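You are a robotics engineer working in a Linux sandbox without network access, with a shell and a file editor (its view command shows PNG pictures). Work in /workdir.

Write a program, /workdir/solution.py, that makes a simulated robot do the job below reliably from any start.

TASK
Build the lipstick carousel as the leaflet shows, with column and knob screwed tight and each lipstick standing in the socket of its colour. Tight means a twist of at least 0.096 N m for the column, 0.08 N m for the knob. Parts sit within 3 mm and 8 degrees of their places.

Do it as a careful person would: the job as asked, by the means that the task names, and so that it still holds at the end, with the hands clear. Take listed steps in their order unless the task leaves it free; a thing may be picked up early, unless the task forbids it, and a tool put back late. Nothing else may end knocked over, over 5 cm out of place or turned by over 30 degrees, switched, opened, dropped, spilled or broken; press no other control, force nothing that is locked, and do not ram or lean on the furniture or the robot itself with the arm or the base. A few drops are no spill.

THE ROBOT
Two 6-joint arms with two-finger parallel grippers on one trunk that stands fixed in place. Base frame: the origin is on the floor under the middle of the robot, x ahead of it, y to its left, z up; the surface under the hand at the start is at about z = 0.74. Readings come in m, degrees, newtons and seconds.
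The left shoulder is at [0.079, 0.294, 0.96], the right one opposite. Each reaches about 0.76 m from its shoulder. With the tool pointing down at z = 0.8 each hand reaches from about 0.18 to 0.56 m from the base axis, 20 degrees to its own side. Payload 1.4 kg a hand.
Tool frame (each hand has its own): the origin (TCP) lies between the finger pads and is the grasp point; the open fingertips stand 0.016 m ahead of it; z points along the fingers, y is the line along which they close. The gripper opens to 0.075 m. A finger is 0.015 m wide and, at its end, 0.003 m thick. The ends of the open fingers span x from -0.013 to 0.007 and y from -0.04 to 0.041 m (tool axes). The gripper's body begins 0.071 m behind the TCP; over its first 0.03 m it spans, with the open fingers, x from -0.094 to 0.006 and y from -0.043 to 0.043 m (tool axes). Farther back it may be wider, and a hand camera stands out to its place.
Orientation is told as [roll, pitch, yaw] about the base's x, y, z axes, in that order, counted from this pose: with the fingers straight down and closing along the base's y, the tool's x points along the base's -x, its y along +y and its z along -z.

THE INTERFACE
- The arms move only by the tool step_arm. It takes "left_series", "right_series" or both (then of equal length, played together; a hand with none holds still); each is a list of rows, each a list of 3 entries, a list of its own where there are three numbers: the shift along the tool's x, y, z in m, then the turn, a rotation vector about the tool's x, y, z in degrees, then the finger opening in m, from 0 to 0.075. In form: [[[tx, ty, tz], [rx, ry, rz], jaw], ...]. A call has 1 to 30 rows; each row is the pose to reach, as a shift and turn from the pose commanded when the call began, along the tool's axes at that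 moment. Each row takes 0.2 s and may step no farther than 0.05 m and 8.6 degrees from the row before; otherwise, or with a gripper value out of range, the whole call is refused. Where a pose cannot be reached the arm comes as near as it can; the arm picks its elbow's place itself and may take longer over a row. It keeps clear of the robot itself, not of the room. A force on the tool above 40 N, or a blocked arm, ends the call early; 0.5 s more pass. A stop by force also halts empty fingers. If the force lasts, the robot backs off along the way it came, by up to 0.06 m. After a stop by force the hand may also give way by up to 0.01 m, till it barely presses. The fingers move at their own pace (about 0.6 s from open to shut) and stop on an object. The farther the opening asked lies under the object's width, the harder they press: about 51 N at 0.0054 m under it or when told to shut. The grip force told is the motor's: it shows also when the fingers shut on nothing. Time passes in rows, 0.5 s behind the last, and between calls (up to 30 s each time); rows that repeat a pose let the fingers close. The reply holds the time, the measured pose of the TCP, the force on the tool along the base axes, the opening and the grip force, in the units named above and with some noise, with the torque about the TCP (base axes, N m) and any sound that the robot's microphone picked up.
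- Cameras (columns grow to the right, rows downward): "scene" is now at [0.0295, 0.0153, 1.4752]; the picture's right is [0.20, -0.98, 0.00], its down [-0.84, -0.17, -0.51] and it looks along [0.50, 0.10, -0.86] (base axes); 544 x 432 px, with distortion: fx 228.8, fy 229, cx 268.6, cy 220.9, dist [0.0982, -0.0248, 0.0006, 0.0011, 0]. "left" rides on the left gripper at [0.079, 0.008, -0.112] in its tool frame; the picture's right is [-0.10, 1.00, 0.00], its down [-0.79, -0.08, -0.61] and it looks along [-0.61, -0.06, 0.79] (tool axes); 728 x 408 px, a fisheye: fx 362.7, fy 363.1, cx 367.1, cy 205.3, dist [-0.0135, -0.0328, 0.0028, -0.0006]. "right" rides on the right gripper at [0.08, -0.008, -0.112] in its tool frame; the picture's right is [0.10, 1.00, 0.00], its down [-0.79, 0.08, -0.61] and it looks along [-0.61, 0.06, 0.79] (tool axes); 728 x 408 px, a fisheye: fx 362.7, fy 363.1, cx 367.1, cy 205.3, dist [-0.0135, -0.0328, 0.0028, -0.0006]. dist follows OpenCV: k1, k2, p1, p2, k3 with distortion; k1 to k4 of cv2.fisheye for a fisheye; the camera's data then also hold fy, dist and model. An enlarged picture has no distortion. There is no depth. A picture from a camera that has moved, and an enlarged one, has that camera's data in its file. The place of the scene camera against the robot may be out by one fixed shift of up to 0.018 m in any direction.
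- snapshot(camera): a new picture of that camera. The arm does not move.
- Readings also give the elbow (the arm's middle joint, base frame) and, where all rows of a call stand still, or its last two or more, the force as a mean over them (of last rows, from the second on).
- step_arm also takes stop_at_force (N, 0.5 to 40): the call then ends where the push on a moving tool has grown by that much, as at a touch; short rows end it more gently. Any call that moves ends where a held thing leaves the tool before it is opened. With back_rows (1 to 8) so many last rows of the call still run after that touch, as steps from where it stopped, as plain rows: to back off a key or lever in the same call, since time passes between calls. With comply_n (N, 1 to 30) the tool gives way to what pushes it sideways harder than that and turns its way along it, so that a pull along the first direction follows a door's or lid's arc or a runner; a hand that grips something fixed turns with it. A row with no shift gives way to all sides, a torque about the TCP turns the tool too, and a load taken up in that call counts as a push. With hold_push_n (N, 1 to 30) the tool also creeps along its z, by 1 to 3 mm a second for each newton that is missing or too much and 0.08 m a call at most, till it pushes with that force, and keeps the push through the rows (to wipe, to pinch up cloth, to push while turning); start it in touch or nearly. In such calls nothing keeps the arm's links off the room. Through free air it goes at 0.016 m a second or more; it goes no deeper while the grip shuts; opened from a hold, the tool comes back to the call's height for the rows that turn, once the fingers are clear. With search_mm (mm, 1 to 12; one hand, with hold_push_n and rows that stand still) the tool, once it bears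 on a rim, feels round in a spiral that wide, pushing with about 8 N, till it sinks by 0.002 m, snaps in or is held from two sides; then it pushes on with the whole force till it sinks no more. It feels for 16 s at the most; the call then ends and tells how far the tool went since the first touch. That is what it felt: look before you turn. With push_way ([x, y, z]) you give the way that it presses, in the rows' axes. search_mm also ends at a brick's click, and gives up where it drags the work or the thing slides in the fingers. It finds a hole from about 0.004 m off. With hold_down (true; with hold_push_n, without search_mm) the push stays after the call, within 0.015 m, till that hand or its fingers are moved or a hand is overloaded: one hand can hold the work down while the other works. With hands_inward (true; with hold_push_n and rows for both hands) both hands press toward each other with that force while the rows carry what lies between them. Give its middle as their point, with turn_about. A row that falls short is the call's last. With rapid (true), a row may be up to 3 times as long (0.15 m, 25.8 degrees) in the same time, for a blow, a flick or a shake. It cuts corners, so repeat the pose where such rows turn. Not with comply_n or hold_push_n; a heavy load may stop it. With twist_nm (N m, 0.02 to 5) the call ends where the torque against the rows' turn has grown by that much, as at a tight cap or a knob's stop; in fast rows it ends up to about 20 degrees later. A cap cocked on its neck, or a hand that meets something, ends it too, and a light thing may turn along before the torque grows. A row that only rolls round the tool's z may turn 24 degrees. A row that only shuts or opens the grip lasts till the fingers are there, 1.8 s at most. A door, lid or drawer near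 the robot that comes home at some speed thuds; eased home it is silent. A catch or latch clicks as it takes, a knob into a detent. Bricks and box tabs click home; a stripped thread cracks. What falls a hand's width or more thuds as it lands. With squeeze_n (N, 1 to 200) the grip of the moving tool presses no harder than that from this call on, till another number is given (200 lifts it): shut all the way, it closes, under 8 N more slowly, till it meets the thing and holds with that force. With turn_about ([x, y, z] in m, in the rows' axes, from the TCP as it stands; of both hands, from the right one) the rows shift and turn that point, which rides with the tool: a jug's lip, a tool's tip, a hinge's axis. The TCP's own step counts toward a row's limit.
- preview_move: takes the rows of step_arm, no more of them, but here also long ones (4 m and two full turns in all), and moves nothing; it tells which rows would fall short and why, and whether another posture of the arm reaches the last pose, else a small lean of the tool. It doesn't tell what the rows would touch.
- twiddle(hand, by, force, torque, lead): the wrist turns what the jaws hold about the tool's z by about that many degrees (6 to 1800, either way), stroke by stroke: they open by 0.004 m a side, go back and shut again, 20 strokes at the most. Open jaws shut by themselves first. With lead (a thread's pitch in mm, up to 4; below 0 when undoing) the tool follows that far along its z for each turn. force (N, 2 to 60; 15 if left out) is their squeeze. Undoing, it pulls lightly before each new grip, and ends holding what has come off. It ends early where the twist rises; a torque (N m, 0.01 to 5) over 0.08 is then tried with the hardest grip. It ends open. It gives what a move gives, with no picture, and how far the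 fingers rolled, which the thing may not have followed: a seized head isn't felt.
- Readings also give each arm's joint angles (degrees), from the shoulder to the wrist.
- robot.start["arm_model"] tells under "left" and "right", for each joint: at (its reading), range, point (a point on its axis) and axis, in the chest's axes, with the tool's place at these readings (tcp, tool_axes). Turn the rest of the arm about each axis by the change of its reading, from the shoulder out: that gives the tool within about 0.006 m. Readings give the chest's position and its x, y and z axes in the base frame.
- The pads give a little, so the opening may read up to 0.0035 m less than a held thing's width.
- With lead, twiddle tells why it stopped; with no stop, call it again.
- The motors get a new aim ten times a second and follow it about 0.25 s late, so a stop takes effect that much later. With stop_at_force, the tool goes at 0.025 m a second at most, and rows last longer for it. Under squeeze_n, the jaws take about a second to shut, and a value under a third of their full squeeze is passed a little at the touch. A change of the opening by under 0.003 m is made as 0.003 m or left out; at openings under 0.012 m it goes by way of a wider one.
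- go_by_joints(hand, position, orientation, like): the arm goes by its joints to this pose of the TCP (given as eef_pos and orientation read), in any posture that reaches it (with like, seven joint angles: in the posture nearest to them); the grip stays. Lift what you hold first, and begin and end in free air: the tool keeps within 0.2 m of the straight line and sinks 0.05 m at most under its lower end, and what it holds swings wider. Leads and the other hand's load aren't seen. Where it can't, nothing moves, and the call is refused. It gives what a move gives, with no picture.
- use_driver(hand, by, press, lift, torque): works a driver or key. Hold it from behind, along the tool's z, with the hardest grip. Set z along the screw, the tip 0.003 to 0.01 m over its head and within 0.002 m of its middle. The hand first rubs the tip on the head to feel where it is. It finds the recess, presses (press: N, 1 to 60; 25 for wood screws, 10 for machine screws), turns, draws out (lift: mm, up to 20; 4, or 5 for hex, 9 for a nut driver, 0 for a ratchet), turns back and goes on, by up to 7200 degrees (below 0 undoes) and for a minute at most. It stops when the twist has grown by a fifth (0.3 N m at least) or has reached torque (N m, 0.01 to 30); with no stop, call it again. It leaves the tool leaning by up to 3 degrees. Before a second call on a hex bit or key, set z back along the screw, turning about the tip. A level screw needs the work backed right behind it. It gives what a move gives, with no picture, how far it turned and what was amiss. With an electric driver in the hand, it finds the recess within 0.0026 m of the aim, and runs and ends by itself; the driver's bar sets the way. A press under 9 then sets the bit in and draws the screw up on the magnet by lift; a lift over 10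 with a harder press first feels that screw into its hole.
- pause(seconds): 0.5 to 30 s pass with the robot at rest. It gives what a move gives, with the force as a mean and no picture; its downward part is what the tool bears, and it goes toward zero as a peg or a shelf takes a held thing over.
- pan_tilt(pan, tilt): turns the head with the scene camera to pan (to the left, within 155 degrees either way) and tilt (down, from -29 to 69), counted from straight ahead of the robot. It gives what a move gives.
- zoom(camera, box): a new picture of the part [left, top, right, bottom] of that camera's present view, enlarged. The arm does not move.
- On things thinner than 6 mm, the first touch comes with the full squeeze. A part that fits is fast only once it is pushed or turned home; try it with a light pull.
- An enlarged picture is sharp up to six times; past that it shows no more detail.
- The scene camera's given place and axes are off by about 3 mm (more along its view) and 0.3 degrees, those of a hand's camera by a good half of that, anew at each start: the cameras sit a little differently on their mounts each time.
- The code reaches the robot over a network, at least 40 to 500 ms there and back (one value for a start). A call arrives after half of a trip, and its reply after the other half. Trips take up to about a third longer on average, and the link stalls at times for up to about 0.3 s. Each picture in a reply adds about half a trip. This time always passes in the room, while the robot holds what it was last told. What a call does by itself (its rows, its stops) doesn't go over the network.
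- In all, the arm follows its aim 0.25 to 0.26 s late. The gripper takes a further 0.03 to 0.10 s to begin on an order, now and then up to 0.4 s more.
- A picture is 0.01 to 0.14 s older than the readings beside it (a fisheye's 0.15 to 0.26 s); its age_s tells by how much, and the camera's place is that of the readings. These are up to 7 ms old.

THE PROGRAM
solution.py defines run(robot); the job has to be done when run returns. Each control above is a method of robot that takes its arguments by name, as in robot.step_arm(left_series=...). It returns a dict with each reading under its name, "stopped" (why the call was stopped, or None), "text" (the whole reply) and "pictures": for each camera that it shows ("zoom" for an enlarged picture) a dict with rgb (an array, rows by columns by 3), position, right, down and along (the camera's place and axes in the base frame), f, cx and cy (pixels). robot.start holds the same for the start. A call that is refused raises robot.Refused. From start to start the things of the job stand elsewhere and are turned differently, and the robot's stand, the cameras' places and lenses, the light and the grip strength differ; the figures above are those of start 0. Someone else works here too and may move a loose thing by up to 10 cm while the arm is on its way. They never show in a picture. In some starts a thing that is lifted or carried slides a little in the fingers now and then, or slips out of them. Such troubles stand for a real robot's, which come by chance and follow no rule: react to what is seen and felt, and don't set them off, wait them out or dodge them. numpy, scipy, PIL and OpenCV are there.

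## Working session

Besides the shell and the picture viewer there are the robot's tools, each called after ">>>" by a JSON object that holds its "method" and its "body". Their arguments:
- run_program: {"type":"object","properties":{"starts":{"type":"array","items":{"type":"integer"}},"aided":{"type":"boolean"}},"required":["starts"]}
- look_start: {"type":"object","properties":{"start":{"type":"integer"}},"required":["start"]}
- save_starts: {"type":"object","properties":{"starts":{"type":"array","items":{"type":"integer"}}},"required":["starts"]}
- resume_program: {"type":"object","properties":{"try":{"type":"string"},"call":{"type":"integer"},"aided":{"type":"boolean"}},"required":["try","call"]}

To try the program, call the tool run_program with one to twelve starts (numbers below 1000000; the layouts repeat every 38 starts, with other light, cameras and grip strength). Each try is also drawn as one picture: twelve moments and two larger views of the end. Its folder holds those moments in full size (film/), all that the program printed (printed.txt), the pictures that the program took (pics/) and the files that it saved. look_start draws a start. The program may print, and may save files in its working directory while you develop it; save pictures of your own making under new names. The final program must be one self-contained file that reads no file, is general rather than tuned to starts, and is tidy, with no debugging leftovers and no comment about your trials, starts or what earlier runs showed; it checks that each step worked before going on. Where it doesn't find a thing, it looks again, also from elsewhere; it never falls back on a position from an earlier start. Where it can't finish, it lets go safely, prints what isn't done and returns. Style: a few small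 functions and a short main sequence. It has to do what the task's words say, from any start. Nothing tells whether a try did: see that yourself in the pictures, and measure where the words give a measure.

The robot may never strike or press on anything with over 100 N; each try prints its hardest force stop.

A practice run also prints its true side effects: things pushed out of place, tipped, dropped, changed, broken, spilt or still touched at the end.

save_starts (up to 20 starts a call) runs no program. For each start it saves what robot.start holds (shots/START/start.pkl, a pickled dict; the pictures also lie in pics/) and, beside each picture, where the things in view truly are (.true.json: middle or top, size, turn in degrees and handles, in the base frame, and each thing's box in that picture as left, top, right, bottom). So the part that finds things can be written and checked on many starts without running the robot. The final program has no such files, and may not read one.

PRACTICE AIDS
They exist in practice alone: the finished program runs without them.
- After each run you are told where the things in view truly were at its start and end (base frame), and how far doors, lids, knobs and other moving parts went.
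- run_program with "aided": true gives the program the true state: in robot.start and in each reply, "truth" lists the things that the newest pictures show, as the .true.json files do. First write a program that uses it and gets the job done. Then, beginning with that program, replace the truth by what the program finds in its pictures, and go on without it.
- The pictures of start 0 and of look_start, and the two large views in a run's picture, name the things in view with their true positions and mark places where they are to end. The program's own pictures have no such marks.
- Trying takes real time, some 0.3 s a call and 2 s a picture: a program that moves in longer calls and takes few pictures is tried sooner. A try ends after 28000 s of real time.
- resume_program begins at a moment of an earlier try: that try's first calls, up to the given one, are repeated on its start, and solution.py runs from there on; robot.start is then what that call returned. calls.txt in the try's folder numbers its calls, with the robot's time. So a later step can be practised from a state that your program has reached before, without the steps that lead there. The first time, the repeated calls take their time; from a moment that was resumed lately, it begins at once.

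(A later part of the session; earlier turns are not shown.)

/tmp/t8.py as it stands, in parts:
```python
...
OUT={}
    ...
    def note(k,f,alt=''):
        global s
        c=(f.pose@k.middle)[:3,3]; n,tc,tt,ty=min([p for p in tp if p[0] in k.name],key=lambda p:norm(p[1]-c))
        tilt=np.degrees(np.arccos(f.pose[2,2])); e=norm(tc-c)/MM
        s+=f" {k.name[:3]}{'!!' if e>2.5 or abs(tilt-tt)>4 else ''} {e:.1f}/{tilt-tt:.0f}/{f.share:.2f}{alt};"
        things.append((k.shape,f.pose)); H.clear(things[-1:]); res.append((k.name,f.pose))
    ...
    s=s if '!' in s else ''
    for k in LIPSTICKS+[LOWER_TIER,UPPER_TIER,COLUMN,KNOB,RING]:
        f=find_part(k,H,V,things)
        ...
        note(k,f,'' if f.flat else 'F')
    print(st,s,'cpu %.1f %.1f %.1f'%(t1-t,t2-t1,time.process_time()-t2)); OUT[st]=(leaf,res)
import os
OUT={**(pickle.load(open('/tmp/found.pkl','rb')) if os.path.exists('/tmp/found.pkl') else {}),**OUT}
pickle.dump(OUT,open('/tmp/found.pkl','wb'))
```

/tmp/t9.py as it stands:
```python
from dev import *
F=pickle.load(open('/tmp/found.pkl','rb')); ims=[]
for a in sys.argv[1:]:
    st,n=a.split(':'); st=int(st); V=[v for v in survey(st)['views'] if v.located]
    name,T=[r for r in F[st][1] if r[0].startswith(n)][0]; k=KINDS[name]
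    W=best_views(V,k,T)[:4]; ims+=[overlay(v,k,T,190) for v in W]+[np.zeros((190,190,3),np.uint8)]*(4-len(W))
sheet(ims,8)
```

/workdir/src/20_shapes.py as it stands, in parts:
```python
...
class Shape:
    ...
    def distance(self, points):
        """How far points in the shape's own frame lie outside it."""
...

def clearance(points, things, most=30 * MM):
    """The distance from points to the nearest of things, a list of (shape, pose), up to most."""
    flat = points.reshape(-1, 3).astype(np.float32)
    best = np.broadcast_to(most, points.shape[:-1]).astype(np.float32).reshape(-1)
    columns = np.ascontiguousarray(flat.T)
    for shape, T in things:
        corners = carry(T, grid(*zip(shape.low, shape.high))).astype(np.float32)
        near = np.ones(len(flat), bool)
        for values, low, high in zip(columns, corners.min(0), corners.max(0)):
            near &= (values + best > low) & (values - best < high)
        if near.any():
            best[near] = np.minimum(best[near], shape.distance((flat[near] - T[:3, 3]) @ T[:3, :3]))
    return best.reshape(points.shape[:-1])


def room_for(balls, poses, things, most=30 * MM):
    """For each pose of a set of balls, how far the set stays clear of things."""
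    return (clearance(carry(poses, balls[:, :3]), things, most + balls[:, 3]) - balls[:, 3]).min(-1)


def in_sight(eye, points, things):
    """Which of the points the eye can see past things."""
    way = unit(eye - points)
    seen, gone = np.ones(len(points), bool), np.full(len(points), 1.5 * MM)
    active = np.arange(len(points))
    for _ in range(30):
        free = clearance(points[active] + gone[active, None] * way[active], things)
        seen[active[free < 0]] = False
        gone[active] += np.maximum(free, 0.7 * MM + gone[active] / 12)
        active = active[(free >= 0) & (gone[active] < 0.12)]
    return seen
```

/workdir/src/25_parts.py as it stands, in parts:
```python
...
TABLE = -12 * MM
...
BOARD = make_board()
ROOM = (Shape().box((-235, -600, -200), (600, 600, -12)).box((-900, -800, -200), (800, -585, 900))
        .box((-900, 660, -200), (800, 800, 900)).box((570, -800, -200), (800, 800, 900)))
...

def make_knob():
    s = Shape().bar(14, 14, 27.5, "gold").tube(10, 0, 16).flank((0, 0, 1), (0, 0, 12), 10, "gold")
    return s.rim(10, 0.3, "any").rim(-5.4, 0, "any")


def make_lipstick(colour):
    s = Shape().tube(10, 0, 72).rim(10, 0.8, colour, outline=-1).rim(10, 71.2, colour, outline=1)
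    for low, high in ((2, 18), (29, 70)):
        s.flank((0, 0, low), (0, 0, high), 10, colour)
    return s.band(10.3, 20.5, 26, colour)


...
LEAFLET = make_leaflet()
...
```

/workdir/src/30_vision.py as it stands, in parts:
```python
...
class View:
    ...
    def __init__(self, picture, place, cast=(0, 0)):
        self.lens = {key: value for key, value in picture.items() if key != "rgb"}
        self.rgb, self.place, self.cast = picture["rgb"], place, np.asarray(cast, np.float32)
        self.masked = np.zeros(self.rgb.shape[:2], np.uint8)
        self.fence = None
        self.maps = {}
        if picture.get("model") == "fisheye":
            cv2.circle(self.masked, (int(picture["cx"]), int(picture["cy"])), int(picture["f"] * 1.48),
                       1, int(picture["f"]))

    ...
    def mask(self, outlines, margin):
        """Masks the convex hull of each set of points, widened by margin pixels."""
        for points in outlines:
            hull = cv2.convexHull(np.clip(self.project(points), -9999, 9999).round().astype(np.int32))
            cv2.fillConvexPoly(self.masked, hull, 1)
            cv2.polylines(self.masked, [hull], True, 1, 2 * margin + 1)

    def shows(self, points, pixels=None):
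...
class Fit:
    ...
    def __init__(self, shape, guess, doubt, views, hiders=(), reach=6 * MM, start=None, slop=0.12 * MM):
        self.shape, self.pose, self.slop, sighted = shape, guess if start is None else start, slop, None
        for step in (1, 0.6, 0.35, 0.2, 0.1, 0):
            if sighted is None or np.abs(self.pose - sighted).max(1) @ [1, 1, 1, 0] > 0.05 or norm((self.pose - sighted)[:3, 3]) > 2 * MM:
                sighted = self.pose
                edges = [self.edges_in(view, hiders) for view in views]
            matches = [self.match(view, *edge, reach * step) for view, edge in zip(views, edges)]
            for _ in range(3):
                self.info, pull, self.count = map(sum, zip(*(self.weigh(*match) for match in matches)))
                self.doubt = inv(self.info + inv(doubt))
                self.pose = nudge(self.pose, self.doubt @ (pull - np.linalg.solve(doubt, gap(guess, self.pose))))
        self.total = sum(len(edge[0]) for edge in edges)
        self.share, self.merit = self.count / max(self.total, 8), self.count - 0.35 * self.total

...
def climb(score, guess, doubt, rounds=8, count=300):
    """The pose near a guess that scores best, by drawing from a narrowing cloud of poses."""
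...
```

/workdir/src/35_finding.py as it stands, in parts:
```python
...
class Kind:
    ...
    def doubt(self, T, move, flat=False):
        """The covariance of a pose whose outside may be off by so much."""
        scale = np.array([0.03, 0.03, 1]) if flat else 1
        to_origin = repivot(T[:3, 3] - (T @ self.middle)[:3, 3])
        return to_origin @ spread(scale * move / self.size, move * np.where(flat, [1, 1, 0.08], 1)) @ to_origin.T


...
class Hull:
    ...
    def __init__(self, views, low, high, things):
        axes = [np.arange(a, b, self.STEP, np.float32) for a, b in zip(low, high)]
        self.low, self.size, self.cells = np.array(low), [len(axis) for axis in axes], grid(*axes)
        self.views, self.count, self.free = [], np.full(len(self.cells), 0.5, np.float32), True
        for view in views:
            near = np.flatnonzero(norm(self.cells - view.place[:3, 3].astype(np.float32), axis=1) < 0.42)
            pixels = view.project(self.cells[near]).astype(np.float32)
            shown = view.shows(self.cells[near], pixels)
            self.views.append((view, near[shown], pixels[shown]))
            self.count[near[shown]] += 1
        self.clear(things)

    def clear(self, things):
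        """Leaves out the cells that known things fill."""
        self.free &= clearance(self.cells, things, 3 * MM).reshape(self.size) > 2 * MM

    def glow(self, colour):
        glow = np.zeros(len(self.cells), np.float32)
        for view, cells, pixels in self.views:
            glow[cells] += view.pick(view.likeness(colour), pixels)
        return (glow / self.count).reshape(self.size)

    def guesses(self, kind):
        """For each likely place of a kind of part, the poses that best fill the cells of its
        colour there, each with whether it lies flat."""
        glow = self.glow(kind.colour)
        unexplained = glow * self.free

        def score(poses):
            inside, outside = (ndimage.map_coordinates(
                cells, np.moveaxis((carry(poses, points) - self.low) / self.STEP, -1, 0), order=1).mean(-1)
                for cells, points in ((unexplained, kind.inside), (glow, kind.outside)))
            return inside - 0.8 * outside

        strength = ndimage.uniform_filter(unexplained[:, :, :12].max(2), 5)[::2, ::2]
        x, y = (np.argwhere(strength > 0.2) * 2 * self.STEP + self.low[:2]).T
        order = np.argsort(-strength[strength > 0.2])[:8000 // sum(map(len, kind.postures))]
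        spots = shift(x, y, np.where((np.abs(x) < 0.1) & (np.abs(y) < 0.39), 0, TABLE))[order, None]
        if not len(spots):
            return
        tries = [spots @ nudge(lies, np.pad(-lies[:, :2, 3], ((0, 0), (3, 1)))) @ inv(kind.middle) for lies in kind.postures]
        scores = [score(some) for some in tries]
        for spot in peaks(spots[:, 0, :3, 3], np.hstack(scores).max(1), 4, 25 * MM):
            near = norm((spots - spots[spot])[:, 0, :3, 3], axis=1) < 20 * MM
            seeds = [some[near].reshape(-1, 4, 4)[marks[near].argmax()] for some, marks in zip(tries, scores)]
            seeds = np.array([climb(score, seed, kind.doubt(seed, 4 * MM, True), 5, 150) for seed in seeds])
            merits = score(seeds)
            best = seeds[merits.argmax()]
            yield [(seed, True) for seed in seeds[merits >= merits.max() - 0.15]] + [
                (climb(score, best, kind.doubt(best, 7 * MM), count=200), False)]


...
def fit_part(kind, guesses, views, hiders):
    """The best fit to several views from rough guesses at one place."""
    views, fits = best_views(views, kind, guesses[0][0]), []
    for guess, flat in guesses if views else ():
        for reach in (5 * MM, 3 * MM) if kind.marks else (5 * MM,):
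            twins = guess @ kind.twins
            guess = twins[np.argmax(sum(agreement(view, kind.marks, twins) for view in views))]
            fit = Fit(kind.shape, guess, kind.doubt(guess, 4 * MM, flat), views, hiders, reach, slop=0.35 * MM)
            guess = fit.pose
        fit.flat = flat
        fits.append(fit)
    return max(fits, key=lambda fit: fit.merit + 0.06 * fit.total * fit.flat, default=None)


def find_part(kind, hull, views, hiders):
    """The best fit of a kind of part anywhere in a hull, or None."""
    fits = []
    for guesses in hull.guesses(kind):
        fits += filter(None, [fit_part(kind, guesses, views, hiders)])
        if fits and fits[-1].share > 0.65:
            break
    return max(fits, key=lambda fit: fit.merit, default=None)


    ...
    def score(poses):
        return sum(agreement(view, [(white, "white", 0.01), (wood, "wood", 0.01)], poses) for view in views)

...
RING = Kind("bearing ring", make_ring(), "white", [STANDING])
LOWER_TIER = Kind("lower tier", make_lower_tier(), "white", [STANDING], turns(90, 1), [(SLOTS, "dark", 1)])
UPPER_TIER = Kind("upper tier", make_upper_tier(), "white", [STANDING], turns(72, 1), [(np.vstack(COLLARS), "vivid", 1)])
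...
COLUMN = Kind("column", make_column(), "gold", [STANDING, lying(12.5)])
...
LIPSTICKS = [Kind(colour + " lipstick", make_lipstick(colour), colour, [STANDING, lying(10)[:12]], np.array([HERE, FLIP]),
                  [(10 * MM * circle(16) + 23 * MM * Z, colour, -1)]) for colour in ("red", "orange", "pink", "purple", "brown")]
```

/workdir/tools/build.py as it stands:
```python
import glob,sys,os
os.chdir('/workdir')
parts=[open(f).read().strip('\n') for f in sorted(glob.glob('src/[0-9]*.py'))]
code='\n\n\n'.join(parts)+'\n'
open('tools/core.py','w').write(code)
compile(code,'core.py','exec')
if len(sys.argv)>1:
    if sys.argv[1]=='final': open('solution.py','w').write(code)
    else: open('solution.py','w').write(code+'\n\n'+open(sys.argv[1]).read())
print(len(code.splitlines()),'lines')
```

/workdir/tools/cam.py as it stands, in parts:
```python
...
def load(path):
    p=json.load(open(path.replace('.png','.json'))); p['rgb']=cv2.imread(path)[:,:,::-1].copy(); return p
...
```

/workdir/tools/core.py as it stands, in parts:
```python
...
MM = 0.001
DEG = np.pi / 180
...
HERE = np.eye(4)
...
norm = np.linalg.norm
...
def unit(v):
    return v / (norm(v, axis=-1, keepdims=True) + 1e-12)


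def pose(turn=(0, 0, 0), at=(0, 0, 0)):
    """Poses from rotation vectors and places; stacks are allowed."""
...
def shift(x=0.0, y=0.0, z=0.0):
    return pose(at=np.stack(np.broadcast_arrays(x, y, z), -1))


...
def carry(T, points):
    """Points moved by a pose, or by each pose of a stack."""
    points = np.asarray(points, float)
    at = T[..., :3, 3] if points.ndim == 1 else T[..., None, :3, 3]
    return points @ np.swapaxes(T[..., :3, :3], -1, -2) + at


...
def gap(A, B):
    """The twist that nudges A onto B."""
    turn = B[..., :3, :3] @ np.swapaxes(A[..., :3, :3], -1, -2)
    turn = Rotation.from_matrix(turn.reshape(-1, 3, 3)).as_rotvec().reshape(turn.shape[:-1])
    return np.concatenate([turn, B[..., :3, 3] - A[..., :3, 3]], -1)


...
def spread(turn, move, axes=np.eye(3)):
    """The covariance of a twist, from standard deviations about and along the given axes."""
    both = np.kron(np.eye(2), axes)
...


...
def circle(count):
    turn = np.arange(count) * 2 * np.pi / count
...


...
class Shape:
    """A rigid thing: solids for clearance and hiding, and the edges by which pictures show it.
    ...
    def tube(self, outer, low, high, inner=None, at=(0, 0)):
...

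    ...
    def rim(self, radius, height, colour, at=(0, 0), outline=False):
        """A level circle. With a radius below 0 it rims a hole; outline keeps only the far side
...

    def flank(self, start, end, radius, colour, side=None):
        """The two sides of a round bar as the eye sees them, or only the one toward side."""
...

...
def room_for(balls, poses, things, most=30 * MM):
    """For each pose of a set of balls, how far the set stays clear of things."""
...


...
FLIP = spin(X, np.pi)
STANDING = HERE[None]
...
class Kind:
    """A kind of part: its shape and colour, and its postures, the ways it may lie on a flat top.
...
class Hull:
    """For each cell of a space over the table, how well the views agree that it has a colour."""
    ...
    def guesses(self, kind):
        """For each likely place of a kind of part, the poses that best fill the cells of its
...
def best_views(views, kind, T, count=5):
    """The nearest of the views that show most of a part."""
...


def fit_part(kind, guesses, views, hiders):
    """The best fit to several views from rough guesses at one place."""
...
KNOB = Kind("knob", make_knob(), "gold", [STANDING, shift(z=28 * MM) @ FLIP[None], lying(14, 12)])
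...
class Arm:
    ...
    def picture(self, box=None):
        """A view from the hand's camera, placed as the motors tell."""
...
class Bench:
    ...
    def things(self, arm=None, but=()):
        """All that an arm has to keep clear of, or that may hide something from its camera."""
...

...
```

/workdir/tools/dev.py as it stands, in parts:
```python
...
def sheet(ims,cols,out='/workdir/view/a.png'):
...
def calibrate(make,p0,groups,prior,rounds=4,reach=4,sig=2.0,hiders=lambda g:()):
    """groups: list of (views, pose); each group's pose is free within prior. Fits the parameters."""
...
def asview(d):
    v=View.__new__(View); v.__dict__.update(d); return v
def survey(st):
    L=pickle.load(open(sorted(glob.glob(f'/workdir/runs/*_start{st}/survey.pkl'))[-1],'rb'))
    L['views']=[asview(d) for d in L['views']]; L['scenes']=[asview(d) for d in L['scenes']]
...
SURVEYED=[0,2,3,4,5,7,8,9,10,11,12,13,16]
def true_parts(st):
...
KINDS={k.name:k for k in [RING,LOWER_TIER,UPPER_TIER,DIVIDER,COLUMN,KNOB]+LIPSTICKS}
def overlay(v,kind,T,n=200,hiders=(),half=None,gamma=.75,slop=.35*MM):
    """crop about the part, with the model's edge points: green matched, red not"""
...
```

View /workdir/view/a.png

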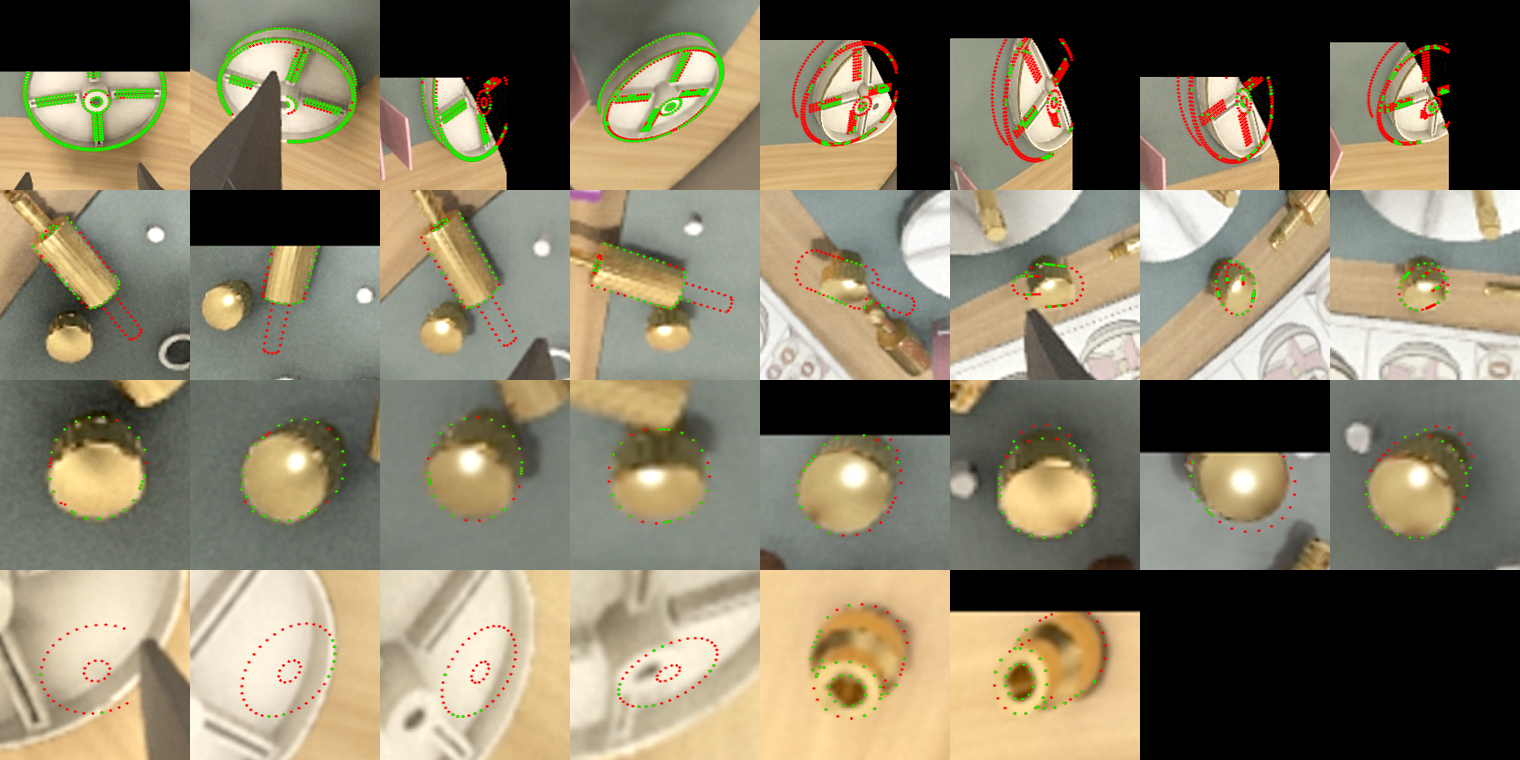

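```bash
cd /workdir && export PYTHONPATH=$PYTHONPATH:/workdir/tools OMP_NUM_THREADS=1 && python3 - <<'E'
s=open('src/30_vision.py').read()
s=s.replace('''                       1, int(picture["f"]))''','''                       2, int(picture["f"]))''')
s=s.replace('''            cv2.fillConvexPoly(self.masked, hull, 1)
            cv2.polylines(self.masked, [hull], True, 1, 2 * margin + 1)
''','''            cv2.fillConvexPoly(covered, hull, 1)
            cv2.polylines(covered, [hull], True, 1, 2 * margin + 1)
        self.masked = np.maximum(self.masked, covered)
''').replace('''        for points in outlines:
            hull''','''        covered = np.zeros_like(self.masked)
        for points in outlines:
            hull''')
s=s.replace("max(self.total, 8)","max(self.total, 15 + 6 * len(views))")
open('src/30_vision.py','w').write(s)
s=open('tools/dev.py').read()
s=s.replace("v.__dict__.update(d); return v","""v.__dict__.update(d)
    if v.lens.get('model')=='fisheye': cv2.circle(v.masked,(int(v.lens['cx']),int(v.lens['cy'])),int(v.lens['f']*1.48),2,int(v.lens['f']))
    return v""")
open('tools/dev.py','w').write(s)
E
python3 tools/build.py; cat > /tmp/t10.py <<'E'
from dev import *
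def mk(rh=13.8,lo=15,rt=13,ht=27,rn=10,rb=5.4,hf=26,rf=12.5,hn=0.3):
    s=Shape().tube(rh-.3,lo,26).tube(9.7,0,16).flank((0,0,17),(0,0,24),rh,'gold').rim(rh,lo,'gold',outline=-1).rim(rt,ht,'gold',outline=1).rim(rf,hf,'bright',outline=-1)
    return s.flank((0,0,1),(0,0,10),rn,'gold').rim(rn,hn,'any').rim(-rb,hn,'any')
for which in (0,180):
  G=[]
  for st in SURVEYED:
    V=[v for v in survey(st)['views'] if v.located]; n,c,t,y=[p for p in true_parts(st) if p[0]=='knob'][0]
    if t!=which: continue
    T=pose(at=c)@(FLIP if t==180 else HERE)@shift(z=-.014); G.append((best_views(V,KNOB,T,7),T))
  sh,P=calibrate(mk,dict(rh=13.8,lo=15,rt=13,ht=27,rn=10,rb=5.4,hf=26,rf=12.5,hn=.3),G,spread(.05*DEG,[.7*MM,.7*MM,.1*MM]),sig=1.5,rounds=6)
  k=Kind('knob',sh,'gold',[STANDING])
  ims=(ims if which else [])+[overlay(v,k,T,190) for (V,_),T in list(zip(G,P))[:4] for v in V[:4:2]]
sheet(ims,8)
E
python3 /tmp/t10.py; python3 -m cProfile -s tottime /tmp/t8.py 0 | head -22 | cut -c1-150
```

```text
1294 lines
median miss mm 0.483 share [0.6  0.68 0.73] {'rh': (13.38, 0.06), 'lo': (11.22, 0.15), 'rt': (13.34, 0.15), 'ht': (24.45, 0.4), 'rn': (10.06, 0.09), 'rb': (5.4, 1.5), 'hf': (24.27, 0.18), 'rf': (13.41, 0.11), 'hn': (0.33, 0.17)}
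median miss mm 0.432 share [0.68 0.71 0.74] {'rh': (13.59, 0.13), 'lo': (11.85, 0.49), 'rt': (13.18, 0.27), 'ht': (24.01, 0.49), 'rn': (9.41, 0.1), 'rb': (5.45, 0.1), 'hf': (26.0, 1.5), 'rf': (12.5, 1.5), 'hn': (0.54, 0.16)}
0  red 0.4/0/0.76; ora 0.7/-0/0.79; pin 1.1/0/0.72; pur 0.2/0/0.77; bro 1.4/0/0.76F; low 0.4/0/0.65; upp 0.4/0/0.88; col 1.0/1/0.72F; kno 0.8/0/0.55; 
         31172309 function calls (31155771 primitive calls) in 28.576 seconds

   Ordered by: internal time

   ncalls  tottime  percall  cumtime  percall filename:lineno(function)
    24555    3.776    0.000   18.738    0.001 core.py:239(clearance)
   871762    2.994    0.000    4.509    0.000 _stride_tricks_impl.py:340(_broadcast_to)
   963255    2.148    0.000    2.148    0.000 {method 'reduce' of 'numpy.ufunc' objects}
   280233    1.212    0.000    7.828    0.000 _function_base_impl.py:5134(meshgrid)
   292286    1.185    0.000    1.599    0.000 core.py:55(carry)
   318542    1.073    0.000    1.282    0.000 shape_base.py:380(stack)
    27238    0.872    0.000    1.414    0.000 core.py:178(distance)
    32108    0.861    0.000    1.736    0.000 core.py:405(project)
   282064    0.654    0.000    5.413    0.000 _stride_tricks_impl.py:481(broadcast_arrays)
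     1258    0.643    0.001    1.127    0.001 core.py:468(likeness)
     6106    0.618    0.000    0.618    0.000 {remap}
   280233    0.580    0.000    9.879    0.000 core.py:105(grid)
   871814    0.494    0.000    0.781    0.000 {built-in method builtins.any}
     1962    0.494    0.000    2.291    0.001 core.py:486(find_edges)
      718    0.454    0.001    0.454    0.001 {built-in method scipy.ndimage._nd_image.geometric_transform}
  1245425    0.424    0.000    0.424    0.000 {method 'reshape' of 'numpy.ndarray' objects}
```

View /workdir/view/a.png

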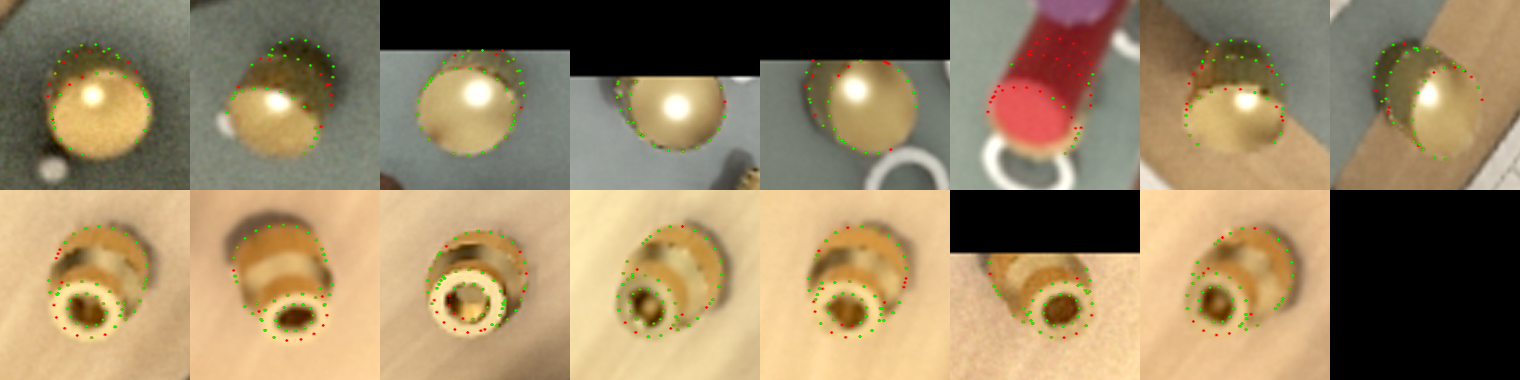

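```bash
cd /workdir && export PYTHONPATH=$PYTHONPATH:/workdir/tools OMP_NUM_THREADS=1 && python3 - <<'E'
s=open('src/20_shapes.py').read()
a=s.index('def clearance('); b=s.index('def room_for')
s=s[:a]+'''def bounds(shape, T):
    middle, half = carry(T, (shape.high + shape.low) / 2), np.abs(T[:3, :3]) @ (shape.high - shape.low) / 2
    return middle - half, middle + half


def nearby(points, things, reach):
    """Those of the things that come within reach of the box round the points."""
    low, high = points.min(0) - reach, points.max(0) + reach
    return [thing for thing in things for a, b in [bounds(*thing)] if (a < high).all() and (b > low).all()]


def clearance(points, things, most=30 * MM):
    """The distance from points to the nearest of things, a list of (shape, pose), up to most."""
    flat = points.reshape(-1, 3).astype(np.float32)
    best = np.broadcast_to(most, points.shape[:-1]).astype(np.float32).reshape(-1)
    columns = np.ascontiguousarray(flat.T)
    for shape, T in things:
        low, high = np.float32(bounds(shape, T))[..., None]
        near = np.flatnonzero(((columns + best > low) & (columns - best < high)).all(0))
        if len(near):
            best[near] = np.minimum(best[near], shape.distance((flat[near] - T[:3, 3]) @ T[:3, :3]))
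    return best.reshape(points.shape[:-1])


'''+s[b:]
a=s.index('def in_sight(')
s=s[:a]+'''def in_sight(eye, points, things):
    """Which of the points the eye can see past things."""
    if not len(points):
        return np.zeros(0, bool)
    steps = np.r_[1.5, 2.3, 3.2, 4.5, 6, 8, np.arange(10, 40, 2.5), np.arange(40, 110, 4)] * MM
    rays = points[:, None] + steps[:, None] * unit(eye - points)[:, None]
    return clearance(rays, nearby(rays[:, [0, -1]].reshape(-1, 3), things, 0), 1 * MM).min(1) >= 0
'''
open('src/20_shapes.py','w').write(s)
s=open('src/25_parts.py').read()
a=s.index('def make_knob'); b=s.index('def make_lipstick')
s=s[:a]+'''def make_knob():
    s = Shape().tube(13.3, 11.5, 24.2).tube(7, 0, 28).tube(9.6, 0, 16)
    s.flank((0, 0, 13), (0, 0, 23), 13.5, "gold").flank((0, 0, 1), (0, 0, 7), 9.8, "gold")
    s.rim(13.5, 11.5, "gold", outline=-1).rim(13.3, 24.3, "gold", outline=1).rim(13.4, 24.3, "any", outline=-1)
    return s.rim(9.8, 0.2, "any").rim(-5.45, 0.2, "any")


'''+s[b:]
open('src/25_parts.py','w').write(s)
s=open('src/35_finding.py').read()
s=s.replace('''            merits = score(seeds)
            best = seeds[merits.argmax()]
            yield [(seed, True) for seed in seeds[merits >= merits.max() - 0.15]] + [
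                (climb(score, best, kind.doubt(best, 7 * MM), count=200), False)]
''','''            best = seeds[score(seeds).argmax()]
            yield [(seed, True) for seed in seeds] + [(climb(score, best, kind.doubt(best, 7 * MM), count=200), False)]
''').replace("max(1), 4, 25 * MM)","max(1), 5, 25 * MM)")
open('src/35_finding.py','w').write(s)
s=open('/tmp/t8.py').read()
a=s.index("    for k in LIPSTICKS+"); b=s.index("    print(st,s")
s=s[:a]+'''    todo=LIPSTICKS+[LOWER_TIER,UPPER_TIER,COLUMN,KNOB,RING]
    for least in (.6,0):
      for k in list(todo):
        f=find_part(k,H,V,things)
        if f and f.share>least: note(k,f,('' if f.flat else 'F')+('' if least else '?')); todo.remove(k)
    s=' '.join(w for w in s.split(';') if '!' in w or '?' in w)+str([k.name for k in todo] or '')
'''+s[b:]
s=s.replace("import os\nOUT={**(pickle.load(open('/tmp/found.pkl','rb')) if os.path.exists('/tmp/found.pkl') else {}),**OUT}\npickle.dump(OUT,open('/tmp/found.pkl','wb'))","for st in OUT: pickle.dump(OUT[st],open(f'/workdir/view/found{st}.pkl','wb'))")
open('/tmp/t8.py','w').write(s)
s=open('/tmp/t9.py').read()
s=s.replace("F=pickle.load(open('/tmp/found.pkl','rb'));","").replace("F[st][1]","pickle.load(open(f'/workdir/view/found{st}.pkl','rb'))[1]")
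open('/tmp/t9.py','w').write(s)
E
python3 tools/build.py; cp /tmp/t8.py tools/t_find.py; cp /tmp/t9.py tools/t_show.py; (python3 /tmp/t8.py 0 2 3 4 5 7 > /tmp/o1 2>&1 & python3 /tmp/t8.py 8 9 10 11 12 13 16 > /tmp/o2 2>&1; wait; cat /tmp/o1 /tmp/o2)
```

```text
1299 lines
0  cpu 0.8 0.8 8.0
2  cpu 0.9 0.9 5.9
3  low 0.7/0/0.55? cpu 0.8 0.8 15.7
4  bro!! 20.4/69/0.65F  pin!! 19.2/35/0.40F? cpu 0.8 0.7 8.9
5  col!! 37.5/-1/0.49? cpu 0.7 0.6 6.4
7  low!! 38.2/3/0.23F? cpu 0.5 0.4 8.5
8  pin 0.7/0/0.60? cpu 0.8 0.8 8.3
9  cpu 0.9 0.9 7.4
10  cpu 0.8 0.8 6.4
11  col!! 37.3/-0/0.30? cpu 0.8 0.7 7.7
12  cpu 0.7 0.6 4.4
13  cpu 0.6 0.6 4.3
16  red!! 11.0/20/0.68F cpu 0.7 0.6 7.0
```

```bash
cd /workdir && export PYTHONPATH=$PYTHONPATH:/workdir/tools OMP_NUM_THREADS=1 && cat > /tmp/t11.py <<'E'
from dev import *
for a in sys.argv[1:]:
    st,n=a.split(':'); st=int(st); V=[v for v in survey(st)['views'] if v.located]; leaf,res=pickle.load(open(f'/workdir/view/found{st}.pkl','rb'))
    k=[k for m,k in KINDS.items() if m.startswith(n)][0]; things=[(BOARD,HERE),(LEAFLET,leaf)]+[(KINDS[m].shape,T) for m,T in res if m!=k.name]
    H=Hull(V,(-.23,-.52,-.012),(.33,.52,.076),things); print(a,[(p[1]/MM,p[2]) for p in true_parts(st) if p[0] in k.name and norm(p[1]-[T for m,T in res if m==k.name][0][:3,3])<.1])
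    for i,G in zip(range(3),H.guesses(k)):
        for g in G:
            f=fit_part(k,[g],V,things)
            if f: print('  ',i,g[1],((g[0]@k.middle)[:3,3]/MM).round(),g[0][:3,2],'->',((f.pose@k.middle)[:3,3]/MM).round(),f.pose[:3,2],f.count,f.total)
E
python3 /tmp/t11.py 4:bro 4:pin 5:col 11:col 16:red; python3 /tmp/t9.py 4:bro 4:pin 16:red 3:low
```

```text
4:bro [(array([133., -65.,  16.]), 56)]
   0 True [129. -63.  24.] [0. 0. 1.] -> [129. -65.  24.] [-0. -0. -1.] 103 330
   0 True [114. -64.  -2.] [ 0.96  0.29 -0.  ] -> [110. -64.  -2.] [0.97 0.26 0.  ] 144 292
   0 False [118. -65.   4.] [0.93 0.1  0.35] -> [117. -65.   3.] [-0.82  0.01 -0.57] 166 258
   1 True [146. -65.  24.] [ 0. -0.  1.] -> [145. -66.  24.] [-0.  0. -1.] 102 327
   1 True [137. -69.  -2.] [-0.98  0.18 -0.  ] -> [135. -70.  -2.] [-0.98  0.18 -0.  ] 69 228
   1 False [136. -63.  12.] [ 0.69 -0.12  0.71] -> [134. -65.  15.] [ 0.82 -0.01  0.57] 262 321
   2 True [124. -66.  24.] [ 0. -0.  1.] -> [126. -65.  24.] [-0. -0. -1.] 91 339
   2 True [114. -65.  -2.] [ 0.95  0.31 -0.  ] -> [113. -64.  -2.] [-0.96 -0.28  0.  ] 113 294
   2 False [118. -65.   5.] [0.93 0.11 0.34] -> [121. -65.   6.] [-0.82  0.01 -0.57] 125 268
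4:pin [(array([-150., -206.,   24.]), 0)]
   0 True [-150. -223.   24.] [0. 0. 1.] -> [-149. -217.   24.] [0. 0. 1.] 66 250
   0 True [-143. -245.   -2.] [-0.22  0.98  0.  ] -> [-144. -242.   -2.] [ 0.2  -0.98 -0.  ] 38 202
   0 False [-150. -227.   27.] [-0.01  0.53  0.85] -> [-149. -224.   27.] [-0.03  0.57  0.82] 79 209
   1 True [-150. -225.   24.] [-0.  0.  1.] -> [-148. -222.   24.] [-0.  0.  1.] 54 252
   1 True [-142. -255.   -2.] [-0.32  0.95  0.  ] -> [-145. -253.   -2.] [ 0.31 -0.95 -0.  ] 35 232
   1 False [-150. -228.   26.] [-0.01  0.54  0.84] -> [-149. -225.   27.] [-0.03  0.57  0.82] 83 209
   2 True [-150. -221.   24.] [-0.  0.  1.] -> [-149. -216.   24.] [-0. -0.  1.] 69 250
   2 True [-148. -221.   -2.] [-0.06  1.   -0.  ] -> [-149. -218.   -2.] [ 0.08 -1.   -0.  ] 37 244
   2 False [-150. -226.   28.] [-0.02  0.55  0.83] -> [-149. -224.   28.] [-0.03  0.57  0.82] 81 209
5:col [(array([-106., -143.,   12.]), 91)]
   0 True [ -78. -145.   43.] [0. 0. 1.] -> [ -77. -148.   43.] [0. 0. 1.] 66 272
   0 True [ -70. -152.   13.] [ 0.96 -0.27  0.  ] -> [ -70. -153.   13.] [ 0.96 -0.29  0.  ] 127 297
   0 False [ -69. -151.   16.] [ 0.97 -0.22  0.09] -> [ -70. -154.   12.] [ 0.95 -0.3  -0.02] 136 294
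   1 True [ -78. -145.   43.] [0. 0. 1.] -> [ -77. -148.   43.] [-0.  0.  1.] 64 272
   1 True [ -70. -152.   13.] [ 0.96 -0.27 -0.  ] -> [ -70. -153.   13.] [ 0.96 -0.29 -0.  ] 130 297
   1 False [ -69. -150.   16.] [ 0.98 -0.17  0.07] -> [ -70. -154.   12.] [ 0.95 -0.3  -0.02] 135 294
   2 True [ -98. -144.   31.] [0. 0. 1.] -> [ -97. -144.   31.] [ 0. -0.  1.] 60 253
   2 True [-126. -134.    1.] [-0.87  0.5   0.  ] -> [-127. -136.    1.] [-0.89  0.45  0.  ] 71 208
   2 False [ -91. -139.   34.] [0.22 0.27 0.94] -> [ -89. -141.   31.] [0.17 0.31 0.93] 82 234
11:col [(array([99., 80., 12.]), 90)]
   0 True [108.  71.  31.] [-0. -0.  1.] -> [106.  72.  31.] [-0. -0.  1.] 31 186
   0 True [121.  90.   1.] [ 0.48  0.88 -0.  ] -> [120.  91.   0.] [ 0.48  0.88 -0.  ] 60 225
   0 False [119.  94.   0.] [ 0.52  0.83 -0.17] -> [118.  95.   1.] [ 0.51  0.84 -0.19] 78 246
   1 True [121.   0.  31.] [0. 0. 1.] -> [119.   4.  31.] [ 0. -0.  1.] 18 203
   1 True [131. -20.   0.] [ 0.49 -0.87  0.  ] -> [132. -23.   0.] [ 0.53 -0.85  0.  ] 31 195
   1 False [131. -21.   0.] [ 0.48 -0.88  0.02] -> [133. -22.   0.] [ 0.53 -0.84  0.09] 34 198
   2 True [121.   1.  31.] [-0.  0.  1.] -> [118.   2.  31.] [-0.  0.  1.] 15 209
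   2 True [114.  17.   1.] [-0.47  0.88  0.  ] -> [117.  17.   1.] [-0.47  0.88  0.  ] 34 175
   2 False [114.  18.   5.] [-0.39  0.89  0.25] -> [114.  21.   3.] [-0.39  0.88  0.26] 61 203
16:red [(array([ -30., -385.,   36.]), 0)]
   0 True [ -28. -369.   36.] [-0. -0.  1.] -> [ -27. -370.   36.] [-0. -0.  1.] 28 138
   0 True [ -22. -377.   10.] [-0.3   0.95  0.  ] -> [ -21. -378.   10.] [-0.24  0.97  0.  ] 22 125
   0 False [ -29. -374.   38.] [-0.01 -0.34  0.94] -> [ -31. -376.   42.] [ 0.03 -0.34  0.94] 86 124
   1 True [ -10. -286.   36.] [-0. -0.  1.] -> [ -11. -288.   36.] [-0.  0. -1.] 48 264
   1 True [  -5. -273.   10.] [ 0.24  0.97 -0.  ] -> [  -6. -276.   10.] [-0.19 -0.98  0.  ] 34 223
   1 False [ -10. -290.   39.] [-0.07 -0.54  0.84] -> [ -12. -290.   41.] [ 0.07  0.57 -0.82] 119 271
   2 True [ -11. -283.   36.] [ 0. -0.  1.] -> [ -10. -281.   36.] [ 0.  0. -1.] 29 234
   2 True [  -5. -273.   10.] [0.25 0.97 0.  ] -> [  -6. -276.   10.] [0.21 0.98 0.  ] 34 212
   2 False [ -10. -290.   39.] [-0.07 -0.55  0.83] -> [ -12. -290.   41.] [ 0.07  0.57 -0.82] 121 276  File "/tmp/t9.py", line 2
    ims=[]
IndentationError: unexpected indent
```

View /workdir/view/a.png

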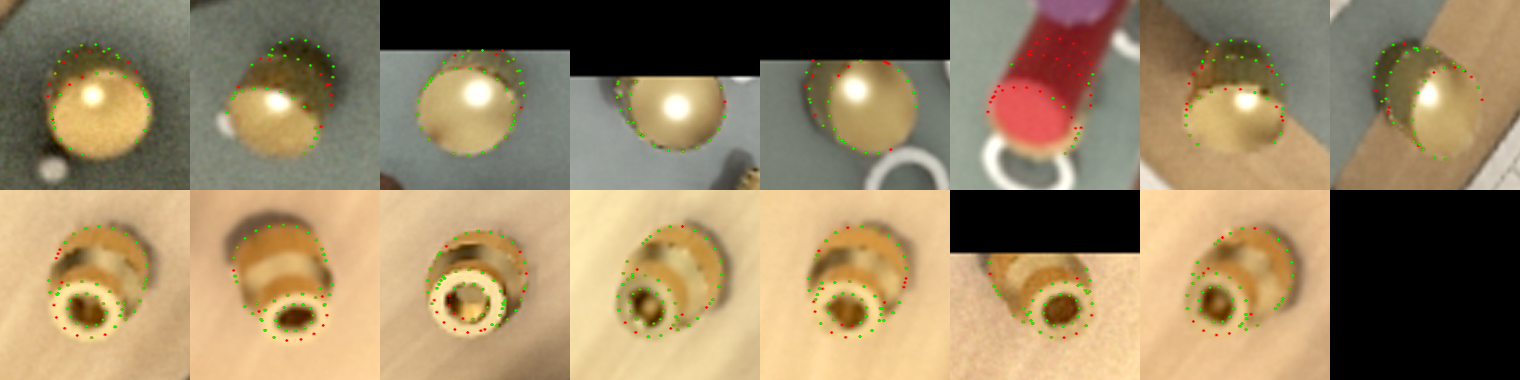

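```bash
cd /workdir && export PYTHONPATH=$PYTHONPATH:/workdir/tools OMP_NUM_THREADS=1 && sed -i 's/^ ims=\[\]/ims=[]/' /tmp/t9.py && cp /tmp/t9.py tools/t_show.py && python3 - <<'E'
s=open('src/35_finding.py').read()
s=s.replace("glow = np.zeros(len(self.cells), np.float32)\n","glow = np.full(len(self.cells), 0.2, np.float32)\n")
s=s.replace('''        strength = ndimage.uniform_filter(unexplained[:, :, :12].max(2), 5)[::2, ::2]
        x, y = (np.argwhere(strength > 0.2) * 2 * self.STEP + self.low[:2]).T
        order = np.argsort(-strength[strength > 0.2])[:8000 // sum(map(len, kind.postures))]
        spots = shift(x, y, np.where((np.abs(x) < 0.1) & (np.abs(y) < 0.39), 0, TABLE))[order, None]
        if not len(spots):
            return
''','''        strength = ndimage.uniform_filter((unexplained * self.seen)[:, :, :12].max(2), 5)[::2, ::2]
        best = np.argsort(-strength, None)[:min(8000 // sum(map(len, kind.postures)), 9 + (strength > 0.2).sum())]
        x, y = np.array(np.unravel_index(best, strength.shape)) * 2 * self.STEP + self.low[:2, None]
        beyond = np.maximum(np.abs(x) - 0.1, np.abs(y) - 0.39)
        spots = np.vstack([shift(x, y, 0)[beyond < 20 * MM], shift(x, y, TABLE)[beyond > 0]])[:, None]
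''')
s=s.replace('''        self.clear(things)

''','''        self.seen = self.count.reshape(self.size) > 1
        self.clear(things)

''')
s=s.replace('''        fit.flat = flat
        fits.append(fit)
    return max(fits, key=lambda fit: fit.merit + 0.06 * fit.total * fit.flat, default=None)
''','''        ways = unit(np.array([view.place[:3, 3] for view in views]) - fit.pose[:3, 3])
        afloat = abs(room_for(kind.skin, fit.pose, hiders))
        fit.merit += fit.total * (0.06 * flat - max(afloat - 1.5 * MM, 0) / (12 * MM))
        fit.flat, fit.sure = flat, fit.share > 0.55 and afloat < 2.5 * MM and cdist(ways, ways).max() > 0.4
        fits.append(fit)
    return max(fits, key=lambda fit: fit.merit, default=None)
''')
s=s.replace("if fits and fits[-1].share > 0.65:","if fits and fits[-1].sure and fits[-1].share > 0.75:")
open('src/35_finding.py','w').write(s)
s=open('src/30_vision.py').read()
s=s.replace("if sighted is None or np.abs(self.pose - sighted).max(1) @ [1, 1, 1, 0] > 0.05 or norm((self.pose - sighted)[:3, 3]) > 2 * MM:","if sighted is None or norm(gap(sighted, self.pose) * np.repeat([0.04, 1], 3)) > 2 * MM:")
open('src/30_vision.py','w').write(s)
s=open('/tmp/t8.py').read()
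s=s.replace("things=[(BOARD,HERE),(LEAFLET,leaf)]","things=[(BOARD,HERE),(LEAFLET,leaf),(ROOM,HERE)]").replace("H=Hull(V,(-.23,-.52,-.012),(.33,.52,.076),things)","H=Hull(V,(-.23,-.52,-.012),(.33,.52,.076),things[:2])").replace("if f and f.share>least:","if f and (f.sure or not least):")
open('/tmp/t8.py','w').write(s)
E
python3 tools/build.py; cp /tmp/t8.py tools/t_find.py; (python3 /tmp/t8.py 0 2 3 4 5 7 > /tmp/o1 2>&1 & python3 /tmp/t8.py 8 9 10 11 12 13 16 > /tmp/o2 2>&1; wait; cat /tmp/o1 /tmp/o2)
```

```text
1302 lines
0  pin 1.1/0/0.74? cpu 0.8 0.8 11.6
2  cpu 0.8 0.9 7.7
3  cpu 0.9 0.9 16.2
4  pin!! 23.6/0/0.24?  bro 1.2/-0/0.75F? cpu 0.8 0.7 16.3
5  cpu 0.8 0.8 7.4
7  low!! 13.2/0/0.22? cpu 0.7 0.6 14.6
8  cpu 0.8 0.9 14.5
9  cpu 0.9 0.9 11.6
10  cpu 0.9 0.9 12.7
11  pin 0.5/-0/0.70?  col!! 20.2/-0/0.29? cpu 0.9 0.8 12.0
12  cpu 0.9 0.7 9.3
13  kno 0.3/-0/0.84? cpu 0.9 0.8 13.2
16  cpu 0.8 0.8 12.5
```

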